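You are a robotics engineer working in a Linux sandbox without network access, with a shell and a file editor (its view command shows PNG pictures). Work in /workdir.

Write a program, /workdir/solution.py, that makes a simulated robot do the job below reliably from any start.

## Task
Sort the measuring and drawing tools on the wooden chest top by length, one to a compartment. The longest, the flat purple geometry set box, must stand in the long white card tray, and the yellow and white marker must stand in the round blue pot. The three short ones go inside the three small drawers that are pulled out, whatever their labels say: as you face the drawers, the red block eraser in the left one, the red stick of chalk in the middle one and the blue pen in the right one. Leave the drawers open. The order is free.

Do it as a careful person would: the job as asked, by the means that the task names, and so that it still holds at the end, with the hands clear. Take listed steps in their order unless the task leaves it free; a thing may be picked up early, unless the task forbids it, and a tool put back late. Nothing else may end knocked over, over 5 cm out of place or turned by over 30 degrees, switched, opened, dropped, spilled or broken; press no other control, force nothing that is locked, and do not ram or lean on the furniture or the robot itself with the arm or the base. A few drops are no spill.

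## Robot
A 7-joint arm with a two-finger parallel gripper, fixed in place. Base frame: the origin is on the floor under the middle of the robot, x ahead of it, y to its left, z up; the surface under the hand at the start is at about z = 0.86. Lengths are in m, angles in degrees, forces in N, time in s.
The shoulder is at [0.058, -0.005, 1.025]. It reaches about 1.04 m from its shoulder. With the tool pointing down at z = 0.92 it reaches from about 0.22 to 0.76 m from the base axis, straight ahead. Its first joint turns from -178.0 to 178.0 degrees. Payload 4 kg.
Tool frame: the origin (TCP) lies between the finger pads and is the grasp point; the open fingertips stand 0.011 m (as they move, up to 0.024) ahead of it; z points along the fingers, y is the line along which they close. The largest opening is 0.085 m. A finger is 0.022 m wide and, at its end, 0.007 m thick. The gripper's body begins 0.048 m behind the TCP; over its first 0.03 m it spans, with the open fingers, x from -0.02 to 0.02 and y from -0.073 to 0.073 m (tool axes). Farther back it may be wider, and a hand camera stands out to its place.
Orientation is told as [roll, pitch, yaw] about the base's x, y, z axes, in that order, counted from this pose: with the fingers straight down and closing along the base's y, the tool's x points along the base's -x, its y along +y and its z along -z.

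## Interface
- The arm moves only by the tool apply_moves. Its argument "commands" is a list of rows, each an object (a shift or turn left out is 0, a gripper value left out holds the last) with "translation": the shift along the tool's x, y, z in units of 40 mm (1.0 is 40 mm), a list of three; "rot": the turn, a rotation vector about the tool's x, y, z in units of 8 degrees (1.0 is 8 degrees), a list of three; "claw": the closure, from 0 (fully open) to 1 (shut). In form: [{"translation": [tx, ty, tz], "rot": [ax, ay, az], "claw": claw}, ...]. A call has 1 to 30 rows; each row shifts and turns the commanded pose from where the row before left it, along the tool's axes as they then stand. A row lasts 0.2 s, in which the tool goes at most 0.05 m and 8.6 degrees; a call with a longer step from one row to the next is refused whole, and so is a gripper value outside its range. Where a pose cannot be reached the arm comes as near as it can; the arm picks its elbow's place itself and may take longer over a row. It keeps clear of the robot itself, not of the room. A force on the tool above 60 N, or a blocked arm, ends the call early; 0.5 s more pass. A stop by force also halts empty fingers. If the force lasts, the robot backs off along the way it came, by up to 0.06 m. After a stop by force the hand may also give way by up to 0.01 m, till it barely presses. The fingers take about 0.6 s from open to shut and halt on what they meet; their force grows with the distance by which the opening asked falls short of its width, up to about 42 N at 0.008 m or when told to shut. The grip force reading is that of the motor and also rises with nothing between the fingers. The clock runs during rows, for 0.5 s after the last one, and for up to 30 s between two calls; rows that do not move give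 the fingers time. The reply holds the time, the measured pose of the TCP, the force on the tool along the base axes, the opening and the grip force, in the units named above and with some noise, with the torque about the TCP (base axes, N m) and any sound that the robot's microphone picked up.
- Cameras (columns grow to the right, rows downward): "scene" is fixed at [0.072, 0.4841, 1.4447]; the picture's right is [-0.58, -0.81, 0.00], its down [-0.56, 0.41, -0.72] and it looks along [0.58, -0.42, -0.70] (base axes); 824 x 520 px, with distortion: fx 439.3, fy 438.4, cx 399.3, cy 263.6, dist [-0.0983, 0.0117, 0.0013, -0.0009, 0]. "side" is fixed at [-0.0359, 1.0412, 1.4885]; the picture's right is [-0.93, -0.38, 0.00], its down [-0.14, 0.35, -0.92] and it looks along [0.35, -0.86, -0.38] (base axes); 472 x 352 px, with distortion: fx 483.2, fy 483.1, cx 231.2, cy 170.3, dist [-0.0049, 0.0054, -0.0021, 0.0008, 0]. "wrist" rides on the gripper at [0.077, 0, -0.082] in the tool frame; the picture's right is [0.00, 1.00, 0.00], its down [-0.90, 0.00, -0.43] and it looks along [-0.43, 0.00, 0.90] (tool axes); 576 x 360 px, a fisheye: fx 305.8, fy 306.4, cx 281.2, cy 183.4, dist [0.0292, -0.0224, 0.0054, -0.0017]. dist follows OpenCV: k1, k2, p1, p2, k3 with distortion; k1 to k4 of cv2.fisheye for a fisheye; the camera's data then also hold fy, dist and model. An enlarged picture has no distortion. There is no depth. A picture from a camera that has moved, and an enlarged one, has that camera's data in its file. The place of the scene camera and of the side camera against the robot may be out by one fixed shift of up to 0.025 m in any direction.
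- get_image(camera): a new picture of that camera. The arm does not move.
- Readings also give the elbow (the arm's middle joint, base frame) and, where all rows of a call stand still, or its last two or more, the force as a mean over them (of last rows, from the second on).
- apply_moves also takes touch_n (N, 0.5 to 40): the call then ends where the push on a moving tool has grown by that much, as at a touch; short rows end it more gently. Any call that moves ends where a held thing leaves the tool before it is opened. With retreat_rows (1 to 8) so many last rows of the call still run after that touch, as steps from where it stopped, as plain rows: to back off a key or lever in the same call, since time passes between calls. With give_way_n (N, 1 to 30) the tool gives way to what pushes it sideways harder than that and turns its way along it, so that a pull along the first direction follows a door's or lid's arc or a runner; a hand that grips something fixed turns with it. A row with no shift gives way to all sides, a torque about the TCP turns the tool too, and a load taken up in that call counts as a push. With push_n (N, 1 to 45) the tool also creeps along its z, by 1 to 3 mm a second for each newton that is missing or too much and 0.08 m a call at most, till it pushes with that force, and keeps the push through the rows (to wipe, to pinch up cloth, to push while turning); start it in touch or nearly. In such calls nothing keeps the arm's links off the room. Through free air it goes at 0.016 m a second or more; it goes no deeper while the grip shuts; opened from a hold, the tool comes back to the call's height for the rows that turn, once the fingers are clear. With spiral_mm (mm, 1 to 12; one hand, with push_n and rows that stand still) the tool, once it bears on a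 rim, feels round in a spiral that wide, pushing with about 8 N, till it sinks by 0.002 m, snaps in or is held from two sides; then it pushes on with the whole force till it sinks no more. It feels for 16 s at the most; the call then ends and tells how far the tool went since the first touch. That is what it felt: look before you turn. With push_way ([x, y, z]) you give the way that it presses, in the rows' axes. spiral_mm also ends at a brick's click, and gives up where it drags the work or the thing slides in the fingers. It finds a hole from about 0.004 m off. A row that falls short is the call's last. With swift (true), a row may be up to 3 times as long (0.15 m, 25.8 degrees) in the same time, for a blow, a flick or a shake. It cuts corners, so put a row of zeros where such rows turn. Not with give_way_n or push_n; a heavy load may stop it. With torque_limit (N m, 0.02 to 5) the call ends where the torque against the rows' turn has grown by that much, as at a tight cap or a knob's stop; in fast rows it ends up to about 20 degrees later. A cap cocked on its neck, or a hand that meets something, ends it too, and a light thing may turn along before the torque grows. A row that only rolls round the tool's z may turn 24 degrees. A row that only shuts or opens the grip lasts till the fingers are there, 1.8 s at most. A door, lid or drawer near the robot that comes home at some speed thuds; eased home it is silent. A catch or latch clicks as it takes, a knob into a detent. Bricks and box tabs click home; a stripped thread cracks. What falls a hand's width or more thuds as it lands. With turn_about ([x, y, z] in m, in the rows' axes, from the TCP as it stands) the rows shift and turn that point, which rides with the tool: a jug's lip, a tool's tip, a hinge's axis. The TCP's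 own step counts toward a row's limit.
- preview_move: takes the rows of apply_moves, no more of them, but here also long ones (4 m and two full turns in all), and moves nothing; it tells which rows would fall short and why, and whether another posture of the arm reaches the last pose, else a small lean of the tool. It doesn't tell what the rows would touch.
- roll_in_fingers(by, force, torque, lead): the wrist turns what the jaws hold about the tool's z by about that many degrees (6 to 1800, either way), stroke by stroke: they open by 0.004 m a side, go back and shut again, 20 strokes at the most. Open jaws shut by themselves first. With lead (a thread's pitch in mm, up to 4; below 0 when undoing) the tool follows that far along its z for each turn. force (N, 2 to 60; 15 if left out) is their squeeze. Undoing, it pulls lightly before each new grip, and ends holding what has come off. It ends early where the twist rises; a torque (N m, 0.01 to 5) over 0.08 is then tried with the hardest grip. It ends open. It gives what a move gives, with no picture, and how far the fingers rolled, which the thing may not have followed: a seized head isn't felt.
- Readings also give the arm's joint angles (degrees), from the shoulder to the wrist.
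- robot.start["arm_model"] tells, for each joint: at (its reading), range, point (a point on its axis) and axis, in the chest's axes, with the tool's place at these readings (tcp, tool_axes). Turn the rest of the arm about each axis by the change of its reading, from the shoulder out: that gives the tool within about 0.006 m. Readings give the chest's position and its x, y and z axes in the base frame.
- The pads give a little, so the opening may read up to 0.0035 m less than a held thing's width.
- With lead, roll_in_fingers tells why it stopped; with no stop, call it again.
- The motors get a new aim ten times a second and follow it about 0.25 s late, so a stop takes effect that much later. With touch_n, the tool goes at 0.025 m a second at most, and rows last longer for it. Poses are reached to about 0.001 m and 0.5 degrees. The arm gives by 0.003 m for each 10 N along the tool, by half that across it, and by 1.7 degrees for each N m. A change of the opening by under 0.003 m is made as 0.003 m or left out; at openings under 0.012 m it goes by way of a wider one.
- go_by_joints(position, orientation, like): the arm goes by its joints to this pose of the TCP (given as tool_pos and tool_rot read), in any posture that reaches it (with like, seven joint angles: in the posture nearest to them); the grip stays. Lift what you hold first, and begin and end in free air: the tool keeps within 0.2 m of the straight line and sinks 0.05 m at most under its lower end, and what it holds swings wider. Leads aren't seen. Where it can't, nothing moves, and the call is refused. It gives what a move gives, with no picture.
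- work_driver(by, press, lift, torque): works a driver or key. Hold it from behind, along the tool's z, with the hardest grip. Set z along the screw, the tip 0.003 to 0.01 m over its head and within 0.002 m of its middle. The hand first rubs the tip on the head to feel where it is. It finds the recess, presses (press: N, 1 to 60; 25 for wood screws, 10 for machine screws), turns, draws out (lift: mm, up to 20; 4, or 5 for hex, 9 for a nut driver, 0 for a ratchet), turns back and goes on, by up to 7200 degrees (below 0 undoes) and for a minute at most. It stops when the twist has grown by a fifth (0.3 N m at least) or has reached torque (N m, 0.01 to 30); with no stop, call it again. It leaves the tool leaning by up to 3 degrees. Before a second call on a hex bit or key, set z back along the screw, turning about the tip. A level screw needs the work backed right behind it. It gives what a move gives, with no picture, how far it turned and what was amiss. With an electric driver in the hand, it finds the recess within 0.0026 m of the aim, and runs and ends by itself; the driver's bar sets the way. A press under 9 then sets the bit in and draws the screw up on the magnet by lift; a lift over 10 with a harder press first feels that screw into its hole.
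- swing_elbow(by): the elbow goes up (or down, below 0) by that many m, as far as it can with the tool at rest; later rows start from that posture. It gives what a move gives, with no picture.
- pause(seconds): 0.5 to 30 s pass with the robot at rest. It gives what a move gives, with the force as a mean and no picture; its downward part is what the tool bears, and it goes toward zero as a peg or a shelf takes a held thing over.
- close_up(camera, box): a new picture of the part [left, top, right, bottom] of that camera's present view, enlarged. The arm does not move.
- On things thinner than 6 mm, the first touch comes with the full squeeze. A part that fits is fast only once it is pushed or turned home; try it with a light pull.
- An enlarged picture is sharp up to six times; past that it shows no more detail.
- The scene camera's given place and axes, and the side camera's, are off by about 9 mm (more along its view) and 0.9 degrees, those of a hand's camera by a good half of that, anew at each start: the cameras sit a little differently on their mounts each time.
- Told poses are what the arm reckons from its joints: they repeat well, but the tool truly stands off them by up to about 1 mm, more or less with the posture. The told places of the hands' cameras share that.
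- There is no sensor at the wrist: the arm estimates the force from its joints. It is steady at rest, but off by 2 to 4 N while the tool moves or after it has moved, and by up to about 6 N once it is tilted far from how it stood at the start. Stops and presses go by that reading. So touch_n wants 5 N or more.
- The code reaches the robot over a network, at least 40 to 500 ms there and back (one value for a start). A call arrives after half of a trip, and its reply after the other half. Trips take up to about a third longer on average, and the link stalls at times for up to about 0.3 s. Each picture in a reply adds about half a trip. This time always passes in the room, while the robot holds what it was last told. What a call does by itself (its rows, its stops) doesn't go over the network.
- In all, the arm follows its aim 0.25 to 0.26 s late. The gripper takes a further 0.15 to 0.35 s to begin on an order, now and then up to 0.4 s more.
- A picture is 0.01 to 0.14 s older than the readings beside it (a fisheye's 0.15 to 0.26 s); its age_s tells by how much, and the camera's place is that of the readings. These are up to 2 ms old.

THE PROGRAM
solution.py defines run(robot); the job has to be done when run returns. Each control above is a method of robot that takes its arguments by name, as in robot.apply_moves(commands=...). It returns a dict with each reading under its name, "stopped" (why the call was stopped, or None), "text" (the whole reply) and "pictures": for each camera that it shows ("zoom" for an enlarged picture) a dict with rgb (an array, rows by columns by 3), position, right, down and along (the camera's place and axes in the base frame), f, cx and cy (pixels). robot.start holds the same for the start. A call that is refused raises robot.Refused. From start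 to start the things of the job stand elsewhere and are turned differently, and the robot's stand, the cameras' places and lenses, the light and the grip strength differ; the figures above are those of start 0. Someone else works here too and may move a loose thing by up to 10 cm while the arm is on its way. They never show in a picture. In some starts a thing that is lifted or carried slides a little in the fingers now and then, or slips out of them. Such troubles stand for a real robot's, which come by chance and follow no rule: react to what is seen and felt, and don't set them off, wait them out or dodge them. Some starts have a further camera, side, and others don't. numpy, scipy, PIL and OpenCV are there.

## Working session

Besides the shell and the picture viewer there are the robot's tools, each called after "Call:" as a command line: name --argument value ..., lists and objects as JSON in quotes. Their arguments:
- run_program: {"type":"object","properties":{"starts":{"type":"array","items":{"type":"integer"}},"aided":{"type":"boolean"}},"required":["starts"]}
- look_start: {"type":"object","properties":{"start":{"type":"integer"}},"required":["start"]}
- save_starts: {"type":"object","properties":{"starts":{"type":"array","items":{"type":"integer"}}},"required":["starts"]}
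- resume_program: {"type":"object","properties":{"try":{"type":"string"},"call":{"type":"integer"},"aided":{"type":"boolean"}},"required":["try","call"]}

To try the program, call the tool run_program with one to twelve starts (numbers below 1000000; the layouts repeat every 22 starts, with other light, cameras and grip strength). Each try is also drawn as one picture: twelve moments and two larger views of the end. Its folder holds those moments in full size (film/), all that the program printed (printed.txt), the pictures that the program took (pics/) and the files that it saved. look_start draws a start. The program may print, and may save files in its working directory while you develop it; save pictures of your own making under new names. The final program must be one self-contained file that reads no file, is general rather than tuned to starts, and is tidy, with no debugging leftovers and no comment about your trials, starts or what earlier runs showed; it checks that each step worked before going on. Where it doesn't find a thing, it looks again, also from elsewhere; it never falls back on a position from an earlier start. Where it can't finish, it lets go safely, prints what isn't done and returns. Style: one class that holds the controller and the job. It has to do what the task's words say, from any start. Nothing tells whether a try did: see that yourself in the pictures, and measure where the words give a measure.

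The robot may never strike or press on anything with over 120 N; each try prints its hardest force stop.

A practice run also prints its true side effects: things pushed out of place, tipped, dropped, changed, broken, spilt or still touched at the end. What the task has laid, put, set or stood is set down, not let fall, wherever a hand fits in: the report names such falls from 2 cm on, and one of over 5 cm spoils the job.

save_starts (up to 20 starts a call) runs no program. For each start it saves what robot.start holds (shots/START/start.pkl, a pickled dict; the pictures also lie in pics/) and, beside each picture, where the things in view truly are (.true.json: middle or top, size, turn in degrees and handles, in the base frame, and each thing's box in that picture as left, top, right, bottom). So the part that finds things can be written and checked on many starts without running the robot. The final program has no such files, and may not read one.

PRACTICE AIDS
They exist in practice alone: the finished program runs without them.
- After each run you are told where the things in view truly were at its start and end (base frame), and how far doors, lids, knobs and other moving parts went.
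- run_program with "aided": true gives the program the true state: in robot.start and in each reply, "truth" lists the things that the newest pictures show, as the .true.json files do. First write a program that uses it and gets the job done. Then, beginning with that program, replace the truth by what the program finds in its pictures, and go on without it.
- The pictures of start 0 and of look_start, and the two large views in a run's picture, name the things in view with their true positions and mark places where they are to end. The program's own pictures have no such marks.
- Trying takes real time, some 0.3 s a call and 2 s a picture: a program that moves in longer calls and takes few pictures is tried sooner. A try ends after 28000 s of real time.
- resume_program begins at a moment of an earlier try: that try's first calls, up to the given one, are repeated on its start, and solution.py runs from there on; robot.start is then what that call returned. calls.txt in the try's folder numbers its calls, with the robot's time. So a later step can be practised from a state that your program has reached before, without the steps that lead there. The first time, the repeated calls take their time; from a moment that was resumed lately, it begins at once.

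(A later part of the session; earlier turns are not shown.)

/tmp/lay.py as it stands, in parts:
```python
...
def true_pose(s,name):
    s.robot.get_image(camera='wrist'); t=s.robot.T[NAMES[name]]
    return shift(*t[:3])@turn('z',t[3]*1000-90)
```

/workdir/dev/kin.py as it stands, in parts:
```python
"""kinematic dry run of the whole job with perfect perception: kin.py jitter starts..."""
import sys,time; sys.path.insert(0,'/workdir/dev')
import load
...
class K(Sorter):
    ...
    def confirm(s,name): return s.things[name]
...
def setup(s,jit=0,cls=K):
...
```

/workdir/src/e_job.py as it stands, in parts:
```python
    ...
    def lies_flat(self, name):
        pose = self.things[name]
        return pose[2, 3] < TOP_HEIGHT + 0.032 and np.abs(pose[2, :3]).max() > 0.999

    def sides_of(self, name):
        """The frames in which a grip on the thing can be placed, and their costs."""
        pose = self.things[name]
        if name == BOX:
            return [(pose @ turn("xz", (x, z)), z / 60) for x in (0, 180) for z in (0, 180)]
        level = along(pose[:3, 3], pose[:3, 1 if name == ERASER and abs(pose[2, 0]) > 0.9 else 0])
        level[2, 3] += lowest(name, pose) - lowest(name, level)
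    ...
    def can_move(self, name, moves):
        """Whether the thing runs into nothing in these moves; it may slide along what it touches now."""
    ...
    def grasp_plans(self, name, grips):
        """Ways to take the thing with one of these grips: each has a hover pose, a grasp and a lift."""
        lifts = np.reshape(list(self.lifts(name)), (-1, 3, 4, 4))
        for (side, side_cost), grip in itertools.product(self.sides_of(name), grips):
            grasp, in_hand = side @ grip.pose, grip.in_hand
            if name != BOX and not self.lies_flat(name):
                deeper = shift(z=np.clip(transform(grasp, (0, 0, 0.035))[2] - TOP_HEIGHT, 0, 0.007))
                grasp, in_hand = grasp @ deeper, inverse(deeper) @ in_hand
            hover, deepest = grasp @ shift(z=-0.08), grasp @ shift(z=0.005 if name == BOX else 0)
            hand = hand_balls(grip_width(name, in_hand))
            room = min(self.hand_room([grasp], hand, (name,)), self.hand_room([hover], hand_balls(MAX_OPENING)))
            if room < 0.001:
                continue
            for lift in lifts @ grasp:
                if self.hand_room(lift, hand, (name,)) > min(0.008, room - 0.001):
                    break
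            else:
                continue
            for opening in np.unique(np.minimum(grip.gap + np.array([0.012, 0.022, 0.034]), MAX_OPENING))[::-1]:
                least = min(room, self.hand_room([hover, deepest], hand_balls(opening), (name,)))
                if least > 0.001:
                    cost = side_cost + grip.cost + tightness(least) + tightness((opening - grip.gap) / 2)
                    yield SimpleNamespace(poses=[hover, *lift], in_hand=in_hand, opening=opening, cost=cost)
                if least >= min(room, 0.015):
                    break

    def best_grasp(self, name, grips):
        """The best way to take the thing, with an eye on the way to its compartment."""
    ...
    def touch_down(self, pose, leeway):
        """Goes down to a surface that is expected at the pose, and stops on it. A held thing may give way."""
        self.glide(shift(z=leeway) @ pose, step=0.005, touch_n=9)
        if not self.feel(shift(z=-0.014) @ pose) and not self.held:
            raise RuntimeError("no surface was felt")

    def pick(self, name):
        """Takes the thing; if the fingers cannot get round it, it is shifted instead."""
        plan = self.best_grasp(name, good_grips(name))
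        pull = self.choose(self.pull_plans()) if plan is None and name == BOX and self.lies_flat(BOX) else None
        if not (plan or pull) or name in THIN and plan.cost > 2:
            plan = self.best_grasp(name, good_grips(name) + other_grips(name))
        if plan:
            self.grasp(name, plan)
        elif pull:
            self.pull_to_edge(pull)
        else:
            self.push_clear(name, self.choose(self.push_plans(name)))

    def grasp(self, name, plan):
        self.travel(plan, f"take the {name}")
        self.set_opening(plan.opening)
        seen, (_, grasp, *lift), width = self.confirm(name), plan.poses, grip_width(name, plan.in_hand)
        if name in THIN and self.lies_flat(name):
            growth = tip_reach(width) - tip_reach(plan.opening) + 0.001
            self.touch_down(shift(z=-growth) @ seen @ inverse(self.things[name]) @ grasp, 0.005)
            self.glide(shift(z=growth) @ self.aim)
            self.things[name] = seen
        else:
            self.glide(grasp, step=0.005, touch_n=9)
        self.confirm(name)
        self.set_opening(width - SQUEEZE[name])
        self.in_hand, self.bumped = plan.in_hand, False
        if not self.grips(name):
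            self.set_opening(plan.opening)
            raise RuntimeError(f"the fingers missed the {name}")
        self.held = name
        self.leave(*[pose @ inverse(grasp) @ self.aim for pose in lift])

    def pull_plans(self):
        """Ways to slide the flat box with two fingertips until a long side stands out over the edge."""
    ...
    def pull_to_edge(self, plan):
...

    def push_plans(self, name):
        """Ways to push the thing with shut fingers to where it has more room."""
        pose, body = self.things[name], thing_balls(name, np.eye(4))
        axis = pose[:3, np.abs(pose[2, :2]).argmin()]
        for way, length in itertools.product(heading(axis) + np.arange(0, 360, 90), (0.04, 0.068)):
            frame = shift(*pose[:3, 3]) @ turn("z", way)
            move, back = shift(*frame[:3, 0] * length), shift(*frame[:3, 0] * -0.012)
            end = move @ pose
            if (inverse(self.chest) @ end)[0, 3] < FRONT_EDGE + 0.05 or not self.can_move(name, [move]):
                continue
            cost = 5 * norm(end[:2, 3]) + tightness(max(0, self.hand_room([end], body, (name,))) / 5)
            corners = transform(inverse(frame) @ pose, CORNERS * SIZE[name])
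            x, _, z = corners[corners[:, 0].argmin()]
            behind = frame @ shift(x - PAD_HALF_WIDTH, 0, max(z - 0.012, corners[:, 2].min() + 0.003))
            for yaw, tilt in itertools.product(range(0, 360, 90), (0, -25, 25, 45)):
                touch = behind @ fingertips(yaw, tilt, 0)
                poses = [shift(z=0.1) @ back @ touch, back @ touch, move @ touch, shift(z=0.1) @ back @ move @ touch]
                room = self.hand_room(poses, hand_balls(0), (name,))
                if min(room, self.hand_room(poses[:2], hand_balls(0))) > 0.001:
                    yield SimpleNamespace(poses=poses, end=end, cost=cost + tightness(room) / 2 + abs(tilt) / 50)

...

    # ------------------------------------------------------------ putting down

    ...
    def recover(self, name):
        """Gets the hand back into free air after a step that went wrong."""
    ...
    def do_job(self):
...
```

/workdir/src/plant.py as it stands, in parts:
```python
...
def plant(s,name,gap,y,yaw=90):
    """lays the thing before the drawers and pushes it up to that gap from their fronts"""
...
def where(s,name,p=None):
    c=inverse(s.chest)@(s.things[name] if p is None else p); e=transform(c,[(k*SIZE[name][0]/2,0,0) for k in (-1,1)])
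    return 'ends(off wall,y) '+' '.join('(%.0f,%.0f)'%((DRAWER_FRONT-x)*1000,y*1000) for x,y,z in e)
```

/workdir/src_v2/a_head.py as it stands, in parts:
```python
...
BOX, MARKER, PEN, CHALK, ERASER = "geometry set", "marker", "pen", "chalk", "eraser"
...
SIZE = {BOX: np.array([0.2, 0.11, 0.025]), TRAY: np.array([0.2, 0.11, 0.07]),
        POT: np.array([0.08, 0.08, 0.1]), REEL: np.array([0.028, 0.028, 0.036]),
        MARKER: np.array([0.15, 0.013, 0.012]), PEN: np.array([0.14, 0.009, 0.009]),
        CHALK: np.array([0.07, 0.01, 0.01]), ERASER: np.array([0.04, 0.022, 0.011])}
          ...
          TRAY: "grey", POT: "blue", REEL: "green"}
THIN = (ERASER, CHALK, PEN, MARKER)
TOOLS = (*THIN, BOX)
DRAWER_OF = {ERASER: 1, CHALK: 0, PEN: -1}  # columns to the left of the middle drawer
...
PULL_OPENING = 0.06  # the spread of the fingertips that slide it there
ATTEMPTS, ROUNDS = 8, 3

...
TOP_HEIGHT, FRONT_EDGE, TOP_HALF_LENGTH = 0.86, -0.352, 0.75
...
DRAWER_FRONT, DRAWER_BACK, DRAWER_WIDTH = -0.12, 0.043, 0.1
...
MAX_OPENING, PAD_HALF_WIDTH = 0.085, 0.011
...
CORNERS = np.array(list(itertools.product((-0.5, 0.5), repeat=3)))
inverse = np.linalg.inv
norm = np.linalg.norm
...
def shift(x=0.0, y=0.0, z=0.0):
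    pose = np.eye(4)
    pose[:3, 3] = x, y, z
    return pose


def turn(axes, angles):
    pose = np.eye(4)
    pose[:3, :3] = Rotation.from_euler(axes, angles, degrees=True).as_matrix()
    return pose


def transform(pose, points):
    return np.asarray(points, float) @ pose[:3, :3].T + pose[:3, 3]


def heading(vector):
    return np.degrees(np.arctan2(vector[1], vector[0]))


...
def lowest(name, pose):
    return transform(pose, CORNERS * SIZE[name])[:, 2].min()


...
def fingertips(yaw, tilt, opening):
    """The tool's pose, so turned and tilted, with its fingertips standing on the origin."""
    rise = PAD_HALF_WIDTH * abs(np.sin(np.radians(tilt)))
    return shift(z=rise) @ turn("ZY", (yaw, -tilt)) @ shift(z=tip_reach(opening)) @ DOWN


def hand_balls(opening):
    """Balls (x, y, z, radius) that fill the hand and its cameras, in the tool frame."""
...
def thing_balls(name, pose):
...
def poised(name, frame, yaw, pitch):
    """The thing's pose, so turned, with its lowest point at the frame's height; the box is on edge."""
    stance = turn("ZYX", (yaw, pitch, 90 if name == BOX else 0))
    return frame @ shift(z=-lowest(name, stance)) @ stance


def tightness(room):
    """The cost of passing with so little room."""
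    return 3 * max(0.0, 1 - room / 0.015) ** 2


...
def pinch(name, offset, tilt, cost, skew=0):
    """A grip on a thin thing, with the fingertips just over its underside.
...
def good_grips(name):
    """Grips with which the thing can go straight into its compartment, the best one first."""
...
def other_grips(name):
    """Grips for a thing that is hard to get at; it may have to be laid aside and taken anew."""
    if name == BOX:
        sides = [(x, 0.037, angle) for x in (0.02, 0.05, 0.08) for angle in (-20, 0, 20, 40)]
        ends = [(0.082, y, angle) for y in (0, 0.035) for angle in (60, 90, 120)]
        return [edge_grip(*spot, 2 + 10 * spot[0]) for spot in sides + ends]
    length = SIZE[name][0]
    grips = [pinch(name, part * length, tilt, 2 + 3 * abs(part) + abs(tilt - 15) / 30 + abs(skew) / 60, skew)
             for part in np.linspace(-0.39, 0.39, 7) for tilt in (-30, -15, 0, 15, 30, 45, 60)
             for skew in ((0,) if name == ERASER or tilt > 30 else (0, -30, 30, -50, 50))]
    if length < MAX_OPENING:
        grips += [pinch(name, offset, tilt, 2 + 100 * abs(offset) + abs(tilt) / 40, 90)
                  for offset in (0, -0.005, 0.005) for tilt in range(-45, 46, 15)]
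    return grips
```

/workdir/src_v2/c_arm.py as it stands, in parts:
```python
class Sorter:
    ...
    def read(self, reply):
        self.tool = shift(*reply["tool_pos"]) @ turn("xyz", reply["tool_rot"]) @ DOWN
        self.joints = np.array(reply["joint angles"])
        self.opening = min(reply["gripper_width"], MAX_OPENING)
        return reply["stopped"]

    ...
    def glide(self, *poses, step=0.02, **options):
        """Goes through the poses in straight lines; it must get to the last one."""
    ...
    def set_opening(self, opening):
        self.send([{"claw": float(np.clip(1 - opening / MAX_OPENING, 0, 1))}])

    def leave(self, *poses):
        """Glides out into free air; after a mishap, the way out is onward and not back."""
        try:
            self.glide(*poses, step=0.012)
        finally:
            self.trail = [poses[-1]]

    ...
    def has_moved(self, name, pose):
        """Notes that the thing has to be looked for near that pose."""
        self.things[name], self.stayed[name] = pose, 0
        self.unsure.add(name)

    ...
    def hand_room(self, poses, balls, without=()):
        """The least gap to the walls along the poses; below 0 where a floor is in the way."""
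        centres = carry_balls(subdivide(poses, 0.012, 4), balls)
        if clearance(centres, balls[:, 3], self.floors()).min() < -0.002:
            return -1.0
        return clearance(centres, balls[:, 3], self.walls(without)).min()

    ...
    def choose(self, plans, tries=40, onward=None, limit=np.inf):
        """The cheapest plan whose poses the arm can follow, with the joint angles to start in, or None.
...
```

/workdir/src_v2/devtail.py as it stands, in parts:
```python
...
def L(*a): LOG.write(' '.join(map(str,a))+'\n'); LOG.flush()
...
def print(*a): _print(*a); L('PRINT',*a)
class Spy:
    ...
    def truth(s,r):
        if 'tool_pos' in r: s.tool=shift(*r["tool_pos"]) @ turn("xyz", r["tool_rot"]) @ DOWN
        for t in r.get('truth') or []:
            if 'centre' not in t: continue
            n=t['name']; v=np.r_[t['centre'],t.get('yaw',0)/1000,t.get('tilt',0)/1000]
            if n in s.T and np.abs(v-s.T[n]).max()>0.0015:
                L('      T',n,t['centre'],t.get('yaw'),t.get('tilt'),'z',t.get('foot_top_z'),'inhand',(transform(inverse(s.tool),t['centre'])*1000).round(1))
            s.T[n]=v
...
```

```bash
cd /workdir && python - <<'E'
p='/workdir/src/a_head.py'; s=open(p).read()
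s=s.replace("(0,) if name == ERASER or tilt > 30 else","(0,) if name == ERASER or abs(tilt) > 15 else")
s=s.replace('''    if length < MAX_OPENING:
        grips += [pinch(name, offset, tilt, 2 + 100 * abs(offset) + abs(tilt) / 40, 90)
                  for offset in (0, -0.005, 0.005) for tilt in range(-45, 46, 15)]''','''    if length < MAX_OPENING:
        most = 45 if name == ERASER else 24
        grips += [pinch(name, offset, tilt, 2 + 100 * abs(offset) + abs(tilt) / 40, 90)
                  for offset in (0, -0.005, 0.005) for tilt in np.linspace(-most, most, 7)]''')
s=s.replace('''THIN = (ERASER, CHALK, PEN, MARKER)
''','''STICKS = (CHALK, PEN, MARKER)
THIN = (ERASER, *STICKS)
''')
open(p,'w').write(s)

p='/workdir/src/e_job.py'; s=open(p).read()
s=s.replace('''            for lift in lifts @ grasp:
                if self.hand_room(lift, hand, (name,)) > min(0.008, room - 0.001):
                    break
''','''            for lift in lifts @ grasp:
                if (self.hand_room(lift, hand, (name,)) > min(0.008, room - 0.001)
                        and self.can_move(name, lift @ in_hand @ inverse(side))):
                    break
''')
a=s.index('    def pick('); b=s.index('    def grasp(')
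s=s[:a]+'''    def pick(self, name):
        """Takes the thing; if the fingers cannot get round it well, it is shifted instead."""
        plan = self.best_grasp(name, good_grips(name))
        pull = self.choose(self.pull_plans()) if plan is None and name == BOX and self.lies_flat(BOX) else None
        if pull:
            self.pull_to_edge(pull)
            return
        if plan is None or name in THIN and plan.cost > 2:
            plan = self.best_grasp(name, good_grips(name) + other_grips(name))
        if plan is None or name in STICKS and plan.cost > 4 and self.lies_flat(name):
            push = self.choose(self.shift_plans(name, 0.004))
            if push or plan is None:
                self.shift_clear(name, push or self.choose(self.shift_plans(name, -np.inf)))
                return
        self.grasp(name, plan)

'''+s[b:]
a=s.index('    def push_plans('); b=s.index('    # ------------------------------------------------------------ putting down')
s=s[:a]+'''    def pushes(self, name, frame):
        """Where shut fingers can begin to push the thing along the frame's x, and how far."""
        corners = transform(inverse(frame) @ self.things[name], CORNERS * SIZE[name])
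        x, _, z = corners[corners[:, 0].argmin()]
        behind = frame @ shift(x - PAD_HALF_WIDTH - RUN_UP, 0, max(z - 0.012, corners[:, 2].min() + 0.003))
        starts = [(behind @ shift(y=aside) @ fingertips(yaw, tilt, 0), abs(tilt) / 50 + 100 * abs(aside))
                  for yaw in range(0, 360, 90) for tilt in (0, -25, 25, 45) for aside in (0, -0.007, 0.007)]
        for length in (0.04, 0.068):
            yield SimpleNamespace(starts=starts, length=length, stroke=length + RUN_UP, rolls=False)

    def rolls(self, name, frame):
        """The same for a stick with no room behind it: the fingertips lap over its top and roll it."""
        if name not in STICKS or not self.lies_flat(name) or abs(frame[:3, 0] @ self.things[name][:3, 0]) > 0.5:
            return
        length, _, height = SIZE[name]
        for lap in (0.004, 0.007, 0.011, 0.016):
            top = frame @ shift(PAD_HALF_WIDTH - lap, 0, height / 2 - (2 * PAD_HALF_WIDTH - lap) * ROLL_SLOPE)
            starts = [(top @ shift(y=part * length) @ fingertips(yaw, tilt, 0), 2 - 100 * lap + abs(part))
                      for part in np.linspace(-0.4, 0.4, 9) for yaw, tilt in ((0, -ROLL_TILT), (180, ROLL_TILT))]
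            yield SimpleNamespace(starts=starts, length=2 * lap, stroke=2 * lap - 0.002, rolls=True)

    def shift_plans(self, name, gain):
        """Ways to push or roll the thing to where it has at least that much more room."""
        pose, body, hand = self.things[name], thing_balls(name, np.eye(4)), hand_balls(0)
        wanted = max(0, self.hand_room([pose], body, (name,))) + gain
        for way in heading(pose[:3, np.abs(pose[2, :2]).argmin()]) + np.arange(0, 360, 90):
            frame = shift(*pose[:3, 3]) @ turn("z", way)
            for push in (*self.pushes(name, frame), *self.rolls(name, frame)):
                move, stroke = shift(*frame[:3, 0] * push.length), shift(*frame[:3, 0] * push.stroke)
                end = move @ pose
                free = max(0, self.hand_room([end], body, (name,)))
                if (free < wanted or (inverse(self.chest) @ end)[0, 3] < FRONT_EDGE + 0.05
                        or not self.can_move(name, [move])):
                    continue
                for start, cost in push.starts:
                    hover = start @ shift(z=-0.1) if push.rolls else shift(z=0.1) @ start
                    poses = [hover, start, stroke @ start, move @ hover]
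                    room = min(self.hand_room(poses[:2], hand, (name,) if push.rolls else ()),
                               self.hand_room(poses[1:], hand, (name,)))
                    if (room > (-0.001 if push.length < 0.01 else 0.001)
                            and self.hand_room(poses[::3], hand_balls(MAX_OPENING)) > 0.003):
                        cost += 5 * norm(end[:2, 3]) + tightness(free / 5) + tightness(room) / 2
                        yield SimpleNamespace(poses=poses, end=end, rolls=push.rolls, cost=cost)

    def shift_clear(self, name, plan):
        self.travel(plan, f"take or shift the {name}")
        seen, (_, start, end, away) = self.confirm(name), plan.poses
        self.set_opening(0)
        if plan.rolls:
            stroke = end[:2, 3] - start[:2, 3]
            for _ in range(3):
                self.touch_down(seen @ inverse(self.things[name]) @ start, 0.008)
                pressed = shift(z=-0.002) @ self.aim
                rolled = shift(*stroke, -ROLL_SLOPE * norm(stroke) / 2) @ pressed
                self.glide(pressed, rolled, shift(z=0.012) @ rolled, step=0.002)
        else:
            self.glide(start, end, step=0.005, touch_n=9)
        self.leave(away)
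        self.set_opening(MAX_OPENING)
        self.has_moved(name, plan.end)

'''+s[b:]
open(p,'w').write(s)
p='/workdir/src/a_head.py'; s=open(p).read()
s=s.replace('''ATTEMPTS, ROUNDS''','''RUN_UP = 0.012  # how far behind a thing the fingers come down to push it
ROLL_TILT = 13  # how they lean to roll a stick away from a wall
ROLL_SLOPE = np.sin(np.radians(ROLL_TILT))
ATTEMPTS, ROUNDS''')
open(p,'w').write(s)
E
cat > dev/near.py <<'E'
"""kinematic: thin things dropped near the drawers; what does pick do? near.py seed count"""
import sys,time; sys.path.insert(0,'/workdir/dev')
from kin import *
class N(K):
    def travel(s,plan,purpose):
        if plan is None: raise RuntimeError('DEAD')
    def grasp(s,name,plan): s.did.append('g%.1f'%plan.cost); s.held=name
    def shift_clear(s,name,plan):
        s.travel(plan,''); s.did.append(('r' if plan.rolls else 'p')+'%.0f'%(1000*norm((plan.end-s.things[name])[:3,3]))); s.things[name]=plan.end
rng=np.random.default_rng(int(sys.argv[1])); only=sys.argv[3:] 
for i in range(int(sys.argv[2])):
    k=rng.integers(22); S=setup(k,0,N); name=(only or THIN)[i%len(only or THIN)]
    for m in THIN[:THIN.index(name)]: S.things.pop(m,None)
    while True:
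        yaw=90+rng.choice([0,1,1])*rng.normal(0,25); y=rng.uniform(-0.2,0.2); p=S.chest@shift(-0.2,y,SIZE[name][2]/2)@turn('z',yaw)
        x=transform(inverse(S.chest)@p,CORNERS*SIZE[name])[:,0].max(); gap=rng.choice([0,0,1])*rng.uniform(0,0.04)+rng.uniform(-0.001,0.002)
        p=shift(*S.chest[:3,0]*(DRAWER_FRONT-x-gap))@p
        if S.hand_room([p],thing_balls(name,np.eye(4)),(name,))>-0.0015: break
    S.things[name]=p; S.did=[]; t=time.time()
    try:
        for _ in range(6):
            if not S.held: S.pick(name)
    except RuntimeError as e: S.did.append(str(e))
    print(k,name[:3],'y%.0f yaw%.0f gap%.0f'%(y*1000,yaw,gap*1000),*S.did,'%.0fs'%((time.time()-t)/len(S.did)),flush=True)
E
(python dev/near.py 1 32 > /tmp/n1.txt 2>&1 &  python dev/near.py 2 32 > /tmp/n2.txt 2>&1; wait); sort -k2,2 -s /tmp/n1.txt /tmp/n2.txt | paste - - 
```

```text
20 cha y20 yaw90 gap2 r8 r22 g3.4 2s	15 cha y-154 yaw95 gap1 r8 r32 g2.8 3s
19 cha y88 yaw97 gap-0 r14 r32 g2.8 3s	14 cha y-175 yaw60 gap-1 g2.6 4s
19 cha y-121 yaw90 gap-0 r8 r22 g2.8 2s	9 cha y-74 yaw90 gap1 r8 r22 g3.7 2s
6 cha y-39 yaw61 gap2 r32 g0.6 2s	4 cha y-48 yaw87 gap1 r8 r32 g3.0 2s
2 cha y-90 yaw109 gap1 r32 g2.4 4s	20 cha y-119 yaw52 gap1 r32 g0.4 2s
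4 cha y159 yaw55 gap34 g2.2 4s	11 cha y3 yaw90 gap-0 r8 g4.3 1s
7 cha y45 yaw69 gap2 r32 g1.8 1s	13 cha y-21 yaw90 gap1 r8 r22 g3.5 2s
0 cha y-14 yaw95 gap-1 r8 r22 g3.0 2s	21 cha y60 yaw107 gap-1 r32 g2.9 3s
10 era y-142 yaw111 gap13 g3.0 3s	10 era y185 yaw115 gap-0 g3.8 2s
10 era y145 yaw90 gap19 g3.6 2s	9 era y154 yaw53 gap1 g5.0 1s
0 era y-28 yaw98 gap27 g2.4 2s	10 era y-54 yaw52 gap-1 g6.8 1s
5 era y114 yaw90 gap31 g2.4 2s	11 era y176 yaw90 gap41 g2.0 2s
18 era y126 yaw90 gap1 g4.9 2s	15 era y-73 yaw100 gap20 g4.1 2s
2 era y9 yaw114 gap-1 DEAD 1s	6 era y48 yaw29 gap1 g6.1 2s
18 era y-22 yaw90 gap0 DEAD 1s	5 era y191 yaw86 gap3 g3.6 2s
10 era y-158 yaw79 gap1 DEAD 1s	6 era y95 yaw85 gap-0 DEAD 1s
6 mar y-95 yaw70 gap-0 g2.5 3s	16 mar y-123 yaw90 gap32 r32 g0.9 2s
21 mar y36 yaw70 gap2 g1.1 1s	3 mar y-158 yaw116 gap0 g0.2 1s
16 mar y66 yaw90 gap1 r8 r22 r32 g1.0 2s	16 mar y-169 yaw90 gap19 g1.5 1s
8 mar y50 yaw37 gap1 g0.0 1s	0 mar y42 yaw112 gap1 g1.1 1s
9 mar y-125 yaw93 gap14 r32 g3.0 3s	11 mar y45 yaw90 gap0 r8 r22 r32 g1.0 1s
8 mar y-192 yaw86 gap-1 g1.3 1s	6 mar y-196 yaw90 gap-1 g2.0 1s
12 mar y67 yaw114 gap2 g1.1 1s	21 mar y24 yaw88 gap-0 r22 r32 g1.6 2s
14 mar y35 yaw68 gap1 g0.6 1s	20 mar y-174 yaw118 gap2 g0.0 1s
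18 pen y115 yaw72 gap-1 r32 g0.1 3s	7 pen y4 yaw88 gap7 r32 r32 g0.0 3s
10 pen y122 yaw90 gap6 r14 r22 g5.8 2s	3 pen y77 yaw101 gap15 r32 g0.7 2s
3 pen y-97 yaw90 gap27 r32 g2.4 4s	3 pen y116 yaw80 gap26 p68 g1.4 3s
17 pen y-125 yaw90 gap11 r22 r32 g0.7 3s	0 pen y162 yaw90 gap2 r22 g4.1 3s
5 pen y68 yaw90 gap27 r32 g2.4 5s	10 pen y-37 yaw95 gap2 r22 r32 g0.7 2s
15 pen y106 yaw149 gap7 g0.0 2s	2 pen y-183 yaw99 gap38 g1.1 2s
10 pen y-116 yaw106 gap30 g0.3 2s	16 pen y-38 yaw76 gap26 g1.9 2s
2 pen y-102 yaw68 gap1 g2.7 4s	3 pen y-3 yaw68 gap2 g2.3 4s
```

```bash
cd /workdir && python - <<'E'
p='/workdir/src/a_head.py'; s=open(p).read()
s=s.replace('''STICKS = (CHALK, PEN, MARKER)
THIN = (ERASER, *STICKS)
''','''THIN = (ERASER, CHALK, PEN, MARKER)
''').replace("to roll a stick away","to roll a thin thing away")
open(p,'w').write(s)
p='/workdir/src/e_job.py'; s=open(p).read()
s=s.replace('STICKS','THIN').replace("The same for a stick with","The same for a thin thing with")
a=s.index("        if name not in THIN or not self.lies_flat"); b=s.index("            yield SimpleNamespace(starts=starts, length=2 * lap")
s=s[:a]+'''        pose = self.things[name]
        if name not in THIN or not self.lies_flat(name) or abs(frame[:3, 0] @ pose[:3, 0]) > 0.5:
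            return
        crest, span = pose[2, 3] - lowest(name, pose), SIZE[name][0] / 3 + 0.01
        for lap in (0.004, 0.007, 0.011, 0.016):
            top = frame @ shift(PAD_HALF_WIDTH - lap, 0, crest - (2 * PAD_HALF_WIDTH - lap) * ROLL_SLOPE)
            starts = [(top @ shift(y=part * span) @ fingertips(yaw, tilt, 0), 2 - 100 * lap + abs(part) / 2)
                      for part in np.linspace(-1, 1, 9) for yaw, tilt in ((0, -ROLL_TILT), (180, ROLL_TILT))]
'''+s[b:]
open(p,'w').write(s)
E
grep -c STICKS src/?_*.py; (python dev/near.py 3 20 eraser > /tmp/n1.txt 2>&1 &  python dev/near.py 4 20 eraser > /tmp/n2.txt 2>&1; wait); cat /tmp/n1.txt /tmp/n2.txt | cut -d' ' -f3- | paste - - - 
cat > src/t10.py <<'E'
class Planter(Dev):
    done=()
    def sort(s,name):
        if name in THIN and name not in s.done and name in s.things:
            s.done+=(name,); rng=np.random.default_rng(int(abs(s.model_joints.sum())*10)+len(s.done))
            for _ in range(40):
                y=rng.uniform(-0.14,0.14); yaw=90+rng.choice([0,1])*rng.normal(0,14)
                if s.hand_room([poised(name,s.chest@shift(-0.19,y),yaw,0)],thing_balls(name,np.eye(4)),(name,))>0.025: break
            try: plant(s,name,0.0,y,yaw)
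            except (RuntimeError,AssertionError) as e: L('RES plant failed',name,repr(e)); s.recover(name)
            if not s.held: s.has_moved(name,true_pose(s,name))
        if name!=BOX: super().sort(name); L('RES sorted',name,s.is_sorted(name))
    def is_sorted(s,name): return name==BOX or super().is_sorted(name)
    def shift_clear(s,name,plan):
        super().shift_clear(name,plan); L('RES   ','roll' if plan.rolls else 'push','%.0f'%(1000*norm((plan.poses[2]-plan.poses[1])[:3,3])),where(s,name,true_pose(s,name)))
    def grasp(s,name,plan):
        L('RES    grasp %.1f open %.0f'%(plan.cost,plan.opening*1000)); super().grasp(name,plan)
def run(robot):
    robot=Spy(robot); robot.S=Planter(robot); robot.truth(robot.start); robot.S.do_job()
E
sh mk.sh "/tmp/lay.py plant.py t10.py"
```

```text
src/a_head.py:0
src/b_vision.py:0
src/c_arm.py:0
src/d_look.py:0
src/e_job.py:0
y121 yaw90 gap4 r8 g6.0 1s	y94 yaw84 gap0 r22 g3.3 2s	y35 yaw83 gap-0 r22 g2.6 2s
y-83 yaw90 gap2 r14 g4.3 1s	y157 yaw90 gap1 r22 g3.0 2s	y-50 yaw115 gap1 r32 g2.6 3s
y52 yaw105 gap1 r32 g2.6 2s	y63 yaw48 gap1 r32 g1.1 2s	y151 yaw91 gap0 r14 r32 g2.0 2s
y79 yaw85 gap2 r22 g4.7 2s	y-40 yaw90 gap-0 r14 r32 g2.0 2s	y27 yaw90 gap36 g2.2 2s
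y186 yaw108 gap26 g1.2 1s	y-178 yaw98 gap14 r32 g2.3 3s	y143 yaw90 gap0 r14 r32 g2.0 2s
y83 yaw90 gap9 g6.7 1s	y72 yaw70 gap1 r32 g3.0 3s	y22 yaw96 gap8 r32 g2.0 2s
y14 yaw90 gap15 r32 g2.0 3s	y97 yaw110 gap0 r22 g2.4 2s	y190 yaw86 gap24 g2.4 3s
y149 yaw94 gap23 g3.1 2s	y116 yaw98 gap17 g3.0 2s	y44 yaw82 gap30 g2.2 2s
y-1 yaw87 gap2 g5.0 2s	y9 yaw37 gap2 r32 g2.7 3s	y172 yaw94 gap0 r14 r32 g2.0 3s
y108 yaw114 gap0 r14 g3.1 2s	y-111 yaw75 gap36 g2.0 3s	y166 yaw77 gap23 g2.4 2s
y-61 yaw90 gap0 r22 g3.0 2s	y-42 yaw90 gap14 r32 g2.0 2s	y151 yaw90 gap-1 r14 r32 g2.0 2s
y82 yaw82 gap4 r32 g2.4 2s	y-66 yaw42 gap1 r32 g0.8 2s	y-171 yaw90 gap0 r14 r32 g2.1 2s
y-5 yaw90 gap2 DEAD 2s	y-141 yaw64 gap-0 r32 g2.7 2s	y-48 yaw88 gap-0 r14 r32 g2.0 3s
y163 yaw76 gap1 r32 g2.0 3s		
```

Call:
run_program --starts '[5,7,12,13]' --aided true

```text
start 5: the program ran to its end; ended at 2776 s after 1091 calls; force stops 0; side effects: none; picture: runs/037_start5/film.png
truly, at the start (base frame, m): geometry set middle [0.587, -0.049, 0.872], turned 45.0 degrees; display tray middle [0.699, 0.108, 0.895], turned -50.0 degrees; red chalk middle [0.448, 0.178, 0.865], turned 44.0 degrees; red pompom drawer top [0.508, 0.392, 0.871], turned -45.0 degrees; red eraser middle [0.329, 0.343, 0.865], turned 32.0 degrees; red eraser drawer top [0.42, 0.48, 0.871], turned -45.0 degrees; marker middle [0.206, 0.385, 0.866], turned 31.0 degrees; blue pen pot middle [0.165, 0.56, 0.91], turned -52.0 degrees; blue pen middle [0.313, 0.245, 0.864], turned 28.0 degrees; red chalk drawer top [0.597, 0.304, 0.871], turned -45.0 degrees; pink pompom drawer middle [0.577, 0.461, 1.188], slid to 0.0 (shut 0.0, open 0.12); pink chalk drawer middle [0.666, 0.373, 1.188], slid to 0.0 (shut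 0.0, open 0.12); white pompom drawer middle [0.577, 0.461, 1.263], slid to 0.0 (shut 0.0, open 0.12); yellow pompom drawer middle [0.577, 0.461, 1.113], slid to 0.0 (shut 0.0, open 0.12); white chalk drawer middle [0.666, 0.373, 1.263], slid to 0.0 (shut 0.0, open 0.12); yellow chalk drawer middle [0.666, 0.373, 1.113], slid to 0.0 (shut 0.0, open 0.12)
truly, at the end (base frame, m): geometry set middle [0.587, -0.049, 0.872], turned 45.0 degrees; display tray middle [0.699, 0.108, 0.895], turned -50.0 degrees; red chalk middle [0.492, 0.373, 0.876], turned -44.0 degrees; red pompom drawer top [0.509, 0.392, 0.871], turned -45.0 degrees; red eraser middle [0.397, 0.456, 0.877], turned 135.0 degrees; red eraser drawer top [0.42, 0.48, 0.871], turned -45.0 degrees; marker middle [0.397, 0.371, 0.866], turned 45.0 degrees; blue pen pot middle [0.165, 0.56, 0.91], turned -52.0 degrees; blue pen middle [0.587, 0.309, 0.876], turned -23.0 degrees; red chalk drawer top [0.597, 0.304, 0.871], turned -45.0 degrees; pink eraser drawer middle [0.489, 0.549, 1.188], slid to 0.0 (shut 0.0, open 0.12); white eraser drawer middle [0.489, 0.549, 1.263], slid to 0.0 (shut 0.0, open 0.12); pink pompom drawer middle [0.577, 0.461, 1.188], slid to 0.0 (shut 0.0, open 0.12); yellow eraser drawer middle [0.489, 0.549, 1.113], slid to 0.0 (shut 0.0, open 0.12); white pompom drawer middle [0.577, 0.461, 1.263], slid to 0.0 (shut 0.0, open 0.12); yellow pompom drawer middle [0.577, 0.461, 1.113], slid to 0.0 (shut 0.0, open 0.12)
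truly, parts that move: pink pompom drawer slides from 0 (shut) to 120 (open) mm: 0 at the start, 0 to 0 on the way, 0 at the end; pink chalk drawer slides from 0 (shut) to 120 (open) mm: 0 at the start, 0 to 0 on the way, 0 at the end; white pompom drawer slides from 0 (shut) to 120 (open) mm: 0 at the start, 0 to 0 on the way, 0 at the end; yellow pompom drawer slides from 0 (shut) to 120 (open) mm: 0 at the start, 0 to 0 on the way, 0 at the end; white chalk drawer slides from 0 (shut) to 120 (open) mm: 0 at the start, 0 to 0 on the way, 0 at the end; yellow chalk drawer slides from 0 (shut) to 120 (open) mm: 0 at the start, 0 to 0 on the way, 0 at the end; green chalk drawer slides from 0 (shut) to 120 (open) mm: 0 at the start, 0 to 0 on the way, 0 at the end; yellow magnet drawer slides from 0 (shut) to 120 (open) mm: 0 at the start, 0 to 0 on the way, 0 at the end
Skipping a look: there is no clear route for the arm.
Trying again: the fingers missed the marker.
Trying again: the marker is not where it was.
Trying again: the marker is not where it was.
Trying again: the marker is not where it was.
Trying again: the marker is not where it was.
Trying again: the marker is not where it was.
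Trying again: the marker is not where it was.
Trying again: the marker is not where it was.
Trying again: the marker is not where it was.
Trying again: the marker is not where it was.
Trying again: the marker is not where it was.
Trying again: the marker is not where it was.
Trying again: the marker is not where it was.
Trying again: the marker is not where it was.
Trying again: the marker is not where it was.
Trying again: the marker is not where it was.
Not done: the marker was not seen in its compartment.

start 7: the program ran to its end; ended at 1452 s after 561 calls; force stops 0; side effects: none; picture: runs/037_start7/film.png
truly, at the start (base frame, m): geometry set middle [0.587, -0.049, 0.872], turned 45.0 degrees; display tray middle [0.656, 0.137, 0.895], turned -45.0 degrees; red chalk middle [0.437, 0.16, 0.865], turned -11.0 degrees; red pompom drawer top [0.508, 0.392, 0.871], turned -45.0 degrees; red eraser middle [0.358, 0.277, 0.865], turned -28.0 degrees; red eraser drawer top [0.42, 0.48, 0.871], turned -45.0 degrees; marker middle [0.174, 0.533, 0.866], turned -33.0 degrees; blue pen pot middle [0.283, 0.509, 0.91], turned 19.0 degrees; blue pen middle [0.361, 0.149, 0.864], turned 46.0 degrees; red chalk drawer top [0.597, 0.304, 0.871], turned -45.0 degrees; pink pompom drawer middle [0.577, 0.461, 1.188], slid to 0.0 (shut 0.0, open 0.12); pink chalk drawer middle [0.666, 0.373, 1.188], slid to 0.0 (shut 0.0, open 0.12); white pompom drawer middle [0.577, 0.461, 1.263], slid to 0.0 (shut 0.0, open 0.12); white chalk drawer middle [0.666, 0.373, 1.263], slid to 0.0 (shut 0.0, open 0.12); yellow pompom drawer middle [0.577, 0.461, 1.113], slid to 0.0 (shut 0.0, open 0.12); yellow chalk drawer middle [0.666, 0.373, 1.113], slid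 to 0.0 (shut 0.0, open 0.12)
truly, at the end (base frame, m): geometry set middle [0.587, -0.049, 0.872], turned 45.0 degrees; display tray middle [0.656, 0.137, 0.895], turned -45.0 degrees; red chalk middle [0.488, 0.372, 0.876], turned -44.0 degrees; red pompom drawer top [0.509, 0.392, 0.871], turned -45.0 degrees; red eraser middle [0.399, 0.461, 0.877], turned -45.0 degrees; red eraser drawer top [0.42, 0.48, 0.871], turned -45.0 degrees; marker middle [0.288, 0.53, 0.938], turned 54.0 degrees; blue pen pot middle [0.283, 0.509, 0.91], turned 20.0 degrees; blue pen middle [0.585, 0.308, 0.876], turned 160.0 degrees; red chalk drawer top [0.597, 0.304, 0.871], turned -45.0 degrees; pink eraser drawer middle [0.489, 0.549, 1.188], slid to 0.0 (shut 0.0, open 0.12); white eraser drawer middle [0.489, 0.549, 1.263], slid to 0.0 (shut 0.0, open 0.12); yellow eraser drawer middle [0.489, 0.549, 1.113], slid to 0.0 (shut 0.0, open 0.12); pink pompom drawer middle [0.577, 0.461, 1.188], slid to 0.0 (shut 0.0, open 0.12); white pompom drawer middle [0.577, 0.461, 1.263], slid to 0.0 (shut 0.0, open 0.12); black eraser drawer middle [0.489, 0.549, 1.338], slid to 0.0 (shut 0.0, open 0.12)
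truly, parts that move: pink pompom drawer slides from 0 (shut) to 120 (open) mm: 0 at the start, 0 to 0 on the way, 0 at the end; pink chalk drawer slides from 0 (shut) to 120 (open) mm: 0 at the start, 0 to 0 on the way, 0 at the end; white pompom drawer slides from 0 (shut) to 120 (open) mm: 0 at the start, 0 to 0 on the way, 0 at the end; white chalk drawer slides from 0 (shut) to 120 (open) mm: 0 at the start, 0 to 0 on the way, 0 at the end; yellow pompom drawer slides from 0 (shut) to 120 (open) mm: 0 at the start, 0 to 0 on the way, 0 at the end; yellow chalk drawer slides from 0 (shut) to 120 (open) mm: 0 at the start, 0 to 0 on the way, 0 at the end; green chalk drawer slides from 0 (shut) to 120 (open) mm: 0 at the start, 0 to 0 on the way, 0 at the end; yellow magnet drawer slides from 0 (shut) to 120 (open) mm: 0 at the start, 0 to 0 on the way, 0 at the end
Trying again: no surface was felt.

start 12: the program ran to its end; ended at 1423 s after 600 calls; force stops 0; side effects: none; picture: runs/037_start12/film.png
truly, at the start (base frame, m): geometry set middle [0.587, 0.021, 0.872], turned 45.0 degrees; display tray middle [0.665, 0.163, 0.895], turned 118.0 degrees; red chalk middle [0.453, 0.235, 0.865], turned -81.0 degrees; red pompom drawer top [0.509, 0.463, 0.871], turned -45.0 degrees; red eraser middle [0.342, 0.387, 0.865], turned 3.0 degrees; red eraser drawer top [0.42, 0.551, 0.871], turned -45.0 degrees; marker middle [0.074, 0.498, 0.866], turned -97.0 degrees; blue pen pot middle [0.178, 0.56, 0.91], turned -56.0 degrees; blue pen middle [0.371, 0.206, 0.864], turned 33.0 degrees; red chalk drawer top [0.597, 0.374, 0.871], turned -45.0 degrees; red eraser drawer middle [0.404, 0.535, 0.888], slid to 0.12 (shut 0.0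, open 0.12); red pompom drawer middle [0.493, 0.447, 0.888], slid to 0.12 (shut 0.0, open 0.12); pink eraser drawer middle [0.489, 0.62, 1.188], slid to 0.0 (shut 0.0, open 0.12); yellow eraser drawer middle [0.489, 0.62, 1.113], slid to 0.0 (shut 0.0, open 0.12); white eraser drawer middle [0.489, 0.62, 1.263], slid to 0.0 (shut 0.0, open 0.12); green eraser drawer middle [0.489, 0.62, 1.038], slid to 0.0 (shut 0.0, open 0.12)
truly, at the end (base frame, m): geometry set middle [0.587, 0.021, 0.872], turned 45.0 degrees; display tray middle [0.665, 0.163, 0.895], turned 118.0 degrees; red chalk middle [0.487, 0.445, 0.876], turned -47.0 degrees; red pompom drawer top [0.509, 0.463, 0.871], turned -45.0 degrees; red eraser middle [0.393, 0.524, 0.877], turned -45.0 degrees; red eraser drawer top [0.42, 0.551, 0.871], turned -45.0 degrees; marker middle [0.165, 0.577, 0.937], turned -125.0 degrees; blue pen pot middle [0.178, 0.56, 0.91], turned -56.0 degrees; blue pen middle [0.586, 0.385, 0.876], turned 159.0 degrees; red chalk drawer top [0.598, 0.375, 0.871], turned -45.0 degrees; pink pompom drawer middle [0.578, 0.532, 1.188], slid to 0.0 (shut 0.0, open 0.12); white pompom drawer middle [0.578, 0.532, 1.263], slid to 0.0 (shut 0.0, open 0.12); pink eraser drawer middle [0.489, 0.62, 1.188], slid to 0.0 (shut 0.0, open 0.12); yellow pompom drawer middle [0.578, 0.532, 1.113], slid to 0.0 (shut 0.0, open 0.12); yellow pompom middle [0.579, 0.532, 1.108], turned -60.0 degrees; white eraser drawer middle [0.489, 0.62, 1.263], slid to 0.0 (shut 0.0, open 0.12)
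truly, parts that move: red eraser drawer slides from 0 (shut) to 120 (open) mm: 120 at the start, 119.9 to 120 on the way, 119.9 at the end; red pompom drawer slides from 0 (shut) to 120 (open) mm: 120 at the start, 119.4 to 120 on the way, 119.4 at the end; pink eraser drawer slides from 0 (shut) to 120 (open) mm: 0 at the start, 0 to 0 on the way, 0 at the end; yellow eraser drawer slides from 0 (shut) to 120 (open) mm: 0 at the start, 0 to 0 on the way, 0 at the end; white eraser drawer slides from 0 (shut) to 120 (open) mm: 0 at the start, 0 to 0 on the way, 0 at the end; green eraser drawer slides from 0 (shut) to 120 (open) mm: 0 at the start, 0 to 0 on the way, 0 at the end; yellow pompom drawer slides from 0 (shut) to 120 (open) mm: 0 at the start, 0 to 0 on the way, 0 at the end; pink pompom drawer slides from 0 (shut) to 120 (open) mm: 0 at the start, 0 to 0 on the way, 0 at the end
Trying again: the tray is not where it was.
Trying again: the tray is not where it was.
Trying again: no surface was felt.
Trying again: no surface was felt.

start 13: the program ran to its end; ended at 1374 s after 548 calls; force stops 0; side effects: none; picture: runs/037_start13/film.png
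truly, at the start (base frame, m): geometry set middle [0.552, -0.014, 0.872], turned 45.0 degrees; display tray middle [0.648, 0.128, 0.895], turned 118.0 degrees; red chalk middle [0.393, 0.224, 0.865], turned 50.0 degrees; red pompom drawer top [0.473, 0.427, 0.871], turned -45.0 degrees; red eraser middle [0.317, 0.317, 0.865], turned -68.0 degrees; red eraser drawer top [0.385, 0.516, 0.871], turned -45.0 degrees; marker middle [0.14, 0.454, 0.866], turned 30.0 degrees; blue pen pot middle [0.187, 0.568, 0.91], turned -40.0 degrees; blue pen middle [0.281, 0.209, 0.864], turned 25.0 degrees; red chalk drawer top [0.561, 0.339, 0.871], turned -45.0 degrees; red chalk drawer middle [0.546, 0.323, 0.888], slid to 0.12 (shut 0.0, open 0.12); pink magnet drawer middle [0.719, 0.32, 1.188], slid to 0.0 (shut 0.0, open 0.12); yellow magnet drawer middle [0.719, 0.32, 1.113], slid to 0.0 (shut 0.0, open 0.12); pink chalk drawer middle [0.63, 0.408, 1.188], slid to 0.0 (shut 0.0, open 0.12); yellow chalk drawer middle [0.63, 0.408, 1.113], slid to 0.0 (shut 0.0, open 0.12)
truly, at the end (base frame, m): geometry set middle [0.552, -0.014, 0.872], turned 45.0 degrees; display tray middle [0.648, 0.128, 0.895], turned 118.0 degrees; red chalk middle [0.453, 0.403, 0.876], turned 135.0 degrees; red pompom drawer top [0.473, 0.428, 0.871], turned -45.0 degrees; red eraser middle [0.356, 0.486, 0.877], turned -45.0 degrees; red eraser drawer top [0.385, 0.516, 0.871], turned -45.0 degrees; marker middle [0.178, 0.584, 0.937], turned -154.0 degrees; blue pen pot middle [0.187, 0.567, 0.91], turned -40.0 degrees; blue pen middle [0.56, 0.327, 0.876], turned 110.0 degrees; red chalk drawer top [0.561, 0.339, 0.871], turned -45.0 degrees; pink pompom drawer middle [0.542, 0.496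, 1.188], slid to 0.0 (shut 0.0, open 0.12); pink eraser drawer middle [0.454, 0.585, 1.188], slid to 0.0 (shut 0.0, open 0.12); white pompom drawer middle [0.542, 0.496, 1.263], slid to 0.0 (shut 0.0, open 0.12); white eraser drawer middle [0.454, 0.585, 1.263], slid to 0.0 (shut 0.0, open 0.12); yellow pompom drawer middle [0.542, 0.496, 1.113], slid to 0.0 (shut 0.0, open 0.12); yellow eraser drawer middle [0.454, 0.585, 1.113], slid to 0.0 (shut 0.0, open 0.12)
truly, parts that move: red chalk drawer slides from 0 (shut) to 120 (open) mm: 120 at the start, 120 to 120 on the way, 120 at the end; pink magnet drawer slides from 0 (shut) to 120 (open) mm: 0 at the start, 0 to 0 on the way, 0 at the end; yellow magnet drawer slides from 0 (shut) to 120 (open) mm: 0 at the start, 0 to 0 on the way, 0 at the end; pink chalk drawer slides from 0 (shut) to 120 (open) mm: 0 at the start, 0 to 0 on the way, 0 at the end; yellow chalk drawer slides from 0 (shut) to 120 (open) mm: 0 at the start, 0 to 0 on the way, 0 at the end; green magnet drawer slides from 0 (shut) to 120 (open) mm: 0 at the start, 0 to 0 on the way, 0 at the end; green chalk drawer slides from 0 (shut) to 120 (open) mm: 0 at the start, 0 to 0 on the way, 0 at the end; white magnet drawer slides from 0 (shut) to 120 (open) mm: 0 at the start, 0 to 0 on the way, 0 at the end
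Trying again: the marker is not where it was.
```

```bash
cd /workdir && for d in runs/037_*; do echo $d; grep -h "^RES\|^plant\|^PRINT\|T red [a-z]* drawer" $d/log.txt | sed 's/ends(off wall,y)//; s/^RES//' | cut -c1-100; done
```

```text
runs/037_start12
 planted eraser  (13,126) (16,86)
PRINT Trying again: the tray is not where it was.
PRINT Trying again: the tray is not where it was.
PRINT Trying again: no surface was felt.
    grasp 2.4 open 74
    grasp 0.0 open 56
 sorted eraser True
 planted chalk  (30,-120) (44,-51)
    grasp 3.4 open 64
 sorted chalk True
plant the pen slipped out of the fingers
 planted pen  (10,76) (73,201)
    grasp 3.7 open 43
    grasp 0.0 open 43
 sorted pen True
 planted marker  (8,-25) (7,125)
    roll 6  (13,-25) (12,125)
    roll 20  (45,125) (45,-25)
PRINT Trying again: no surface was felt.
    grasp 2.8 open 50
    grasp 0.0 open 47
 sorted marker True
runs/037_start13
 planted eraser  (13,17) (22,56)
    roll 30  (86,81) (95,120)
    grasp 0.0 open 56
 sorted eraser True
 planted chalk  (9,-27) (7,-97)
    roll 12  (12,-97) (14,-27)
    roll 20  (53,-29) (49,-99)
    grasp 3.0 open 85
    grasp 0.0 open 44
 sorted chalk True
 planted pen  (8,-141) (46,-6)
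    roll 30  (94,-22) (40,-151)
    grasp 0.0 open 43
 sorted pen True
 planted marker  (8,-190) (8,-40)
    grasp 5.4 open 25
PRINT Trying again: the marker is not where it was.
    roll 12  (29,-41) (29,-191)
    roll 30  (72,-192) (77,-42)
    grasp 0.1 open 47
 sorted marker True
runs/037_start5
 planted eraser  (11,116) (11,76)
    roll 12  (14,116) (14,76)
    roll 20  (37,116) (37,76)
    grasp 2.7 open 74
PRINT Skipping a look: there is no clear route for the arm.
    grasp 0.0 open 56
 sorted eraser True
 planted chalk  (6,102) (7,32)
    roll 6  (8,102) (8,32)
    roll 12  (18,33) (16,103)
    roll 30  (58,104) (61,34)
    grasp 1.8 open 32
 sorted chalk True
 planted pen  (6,167) (6,27)
    roll 6  (10,167) (10,27)
    roll 12  (21,28) (21,168)
    roll 30  (47,168) (76,31)
    grasp 0.2 open 43
 sorted pen True
plant the marker slipped out of the fingers
 planted marker  (8,141) (8,-9)
    roll 6  (6,141) (7,-9)
    roll 6  (6,141) (7,-9)
    grasp 7.1 open 47
PRINT Trying again: the fingers missed the marker.
PRINT Trying again: the marker is not where it was.
    roll 6  (6,141) (7,-9)
PRINT Trying again: the marker is not where it was.
PRINT Trying again: the marker is not where it was.
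    grasp 7.5 open 25
PRINT Trying again: the marker is not where it was.
 sorted marker False
PRINT Trying again: the marker is not where it was.
PRINT Trying again: the marker is not where it was.
PRINT Trying again: the marker is not where it was.
    roll 6  (7,140) (7,-10)
PRINT Trying again: the marker is not where it was.
PRINT Trying again: the marker is not where it was.
    roll 6  (7,140) (7,-10)
PRINT Trying again: the marker is not where it was.
 sorted marker False
    roll 6  (7,140) (7,-10)
    roll 6  (7,140) (7,-10)
    grasp 3.9 open 25
PRINT Trying again: the marker is not where it was.
PRINT Trying again: the marker is not where it was.
PRINT Trying again: the marker is not where it was.
    roll 6  (7,140) (7,-10)
    grasp 5.6 open 35
PRINT Trying again: the marker is not where it was.
PRINT Trying again: the marker is not where it was.
 sorted marker False
PRINT Not done: the marker was not seen in its compartment.
runs/037_start7
 planted eraser  (12,-31) (16,-71)
    roll 12  (16,-30) (21,-70)
    roll 30  (66,-26) (70,-65)
    grasp 0.5 open 44
 sorted eraser True
 planted chalk  (14,-1) (34,-68)
    roll 30  (32,-69) (12,-1)
    roll 30  (32,6) (79,-46)
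    grasp 0.0 open 44
 sorted chalk True
 planted pen  (9,49) (7,-91)
    roll 6  (10,49) (8,-91)
    roll 20  (51,47) (27,-91)
    roll 30  (83,-95) (67,44)
    grasp 0.0 open 43
 sorted pen True
 planted marker  (9,209) (7,59)
    roll 12  (21,59) (23,209)
PRINT Trying again: no surface was felt.
    grasp 0.0 open 47
 sorted marker True
```

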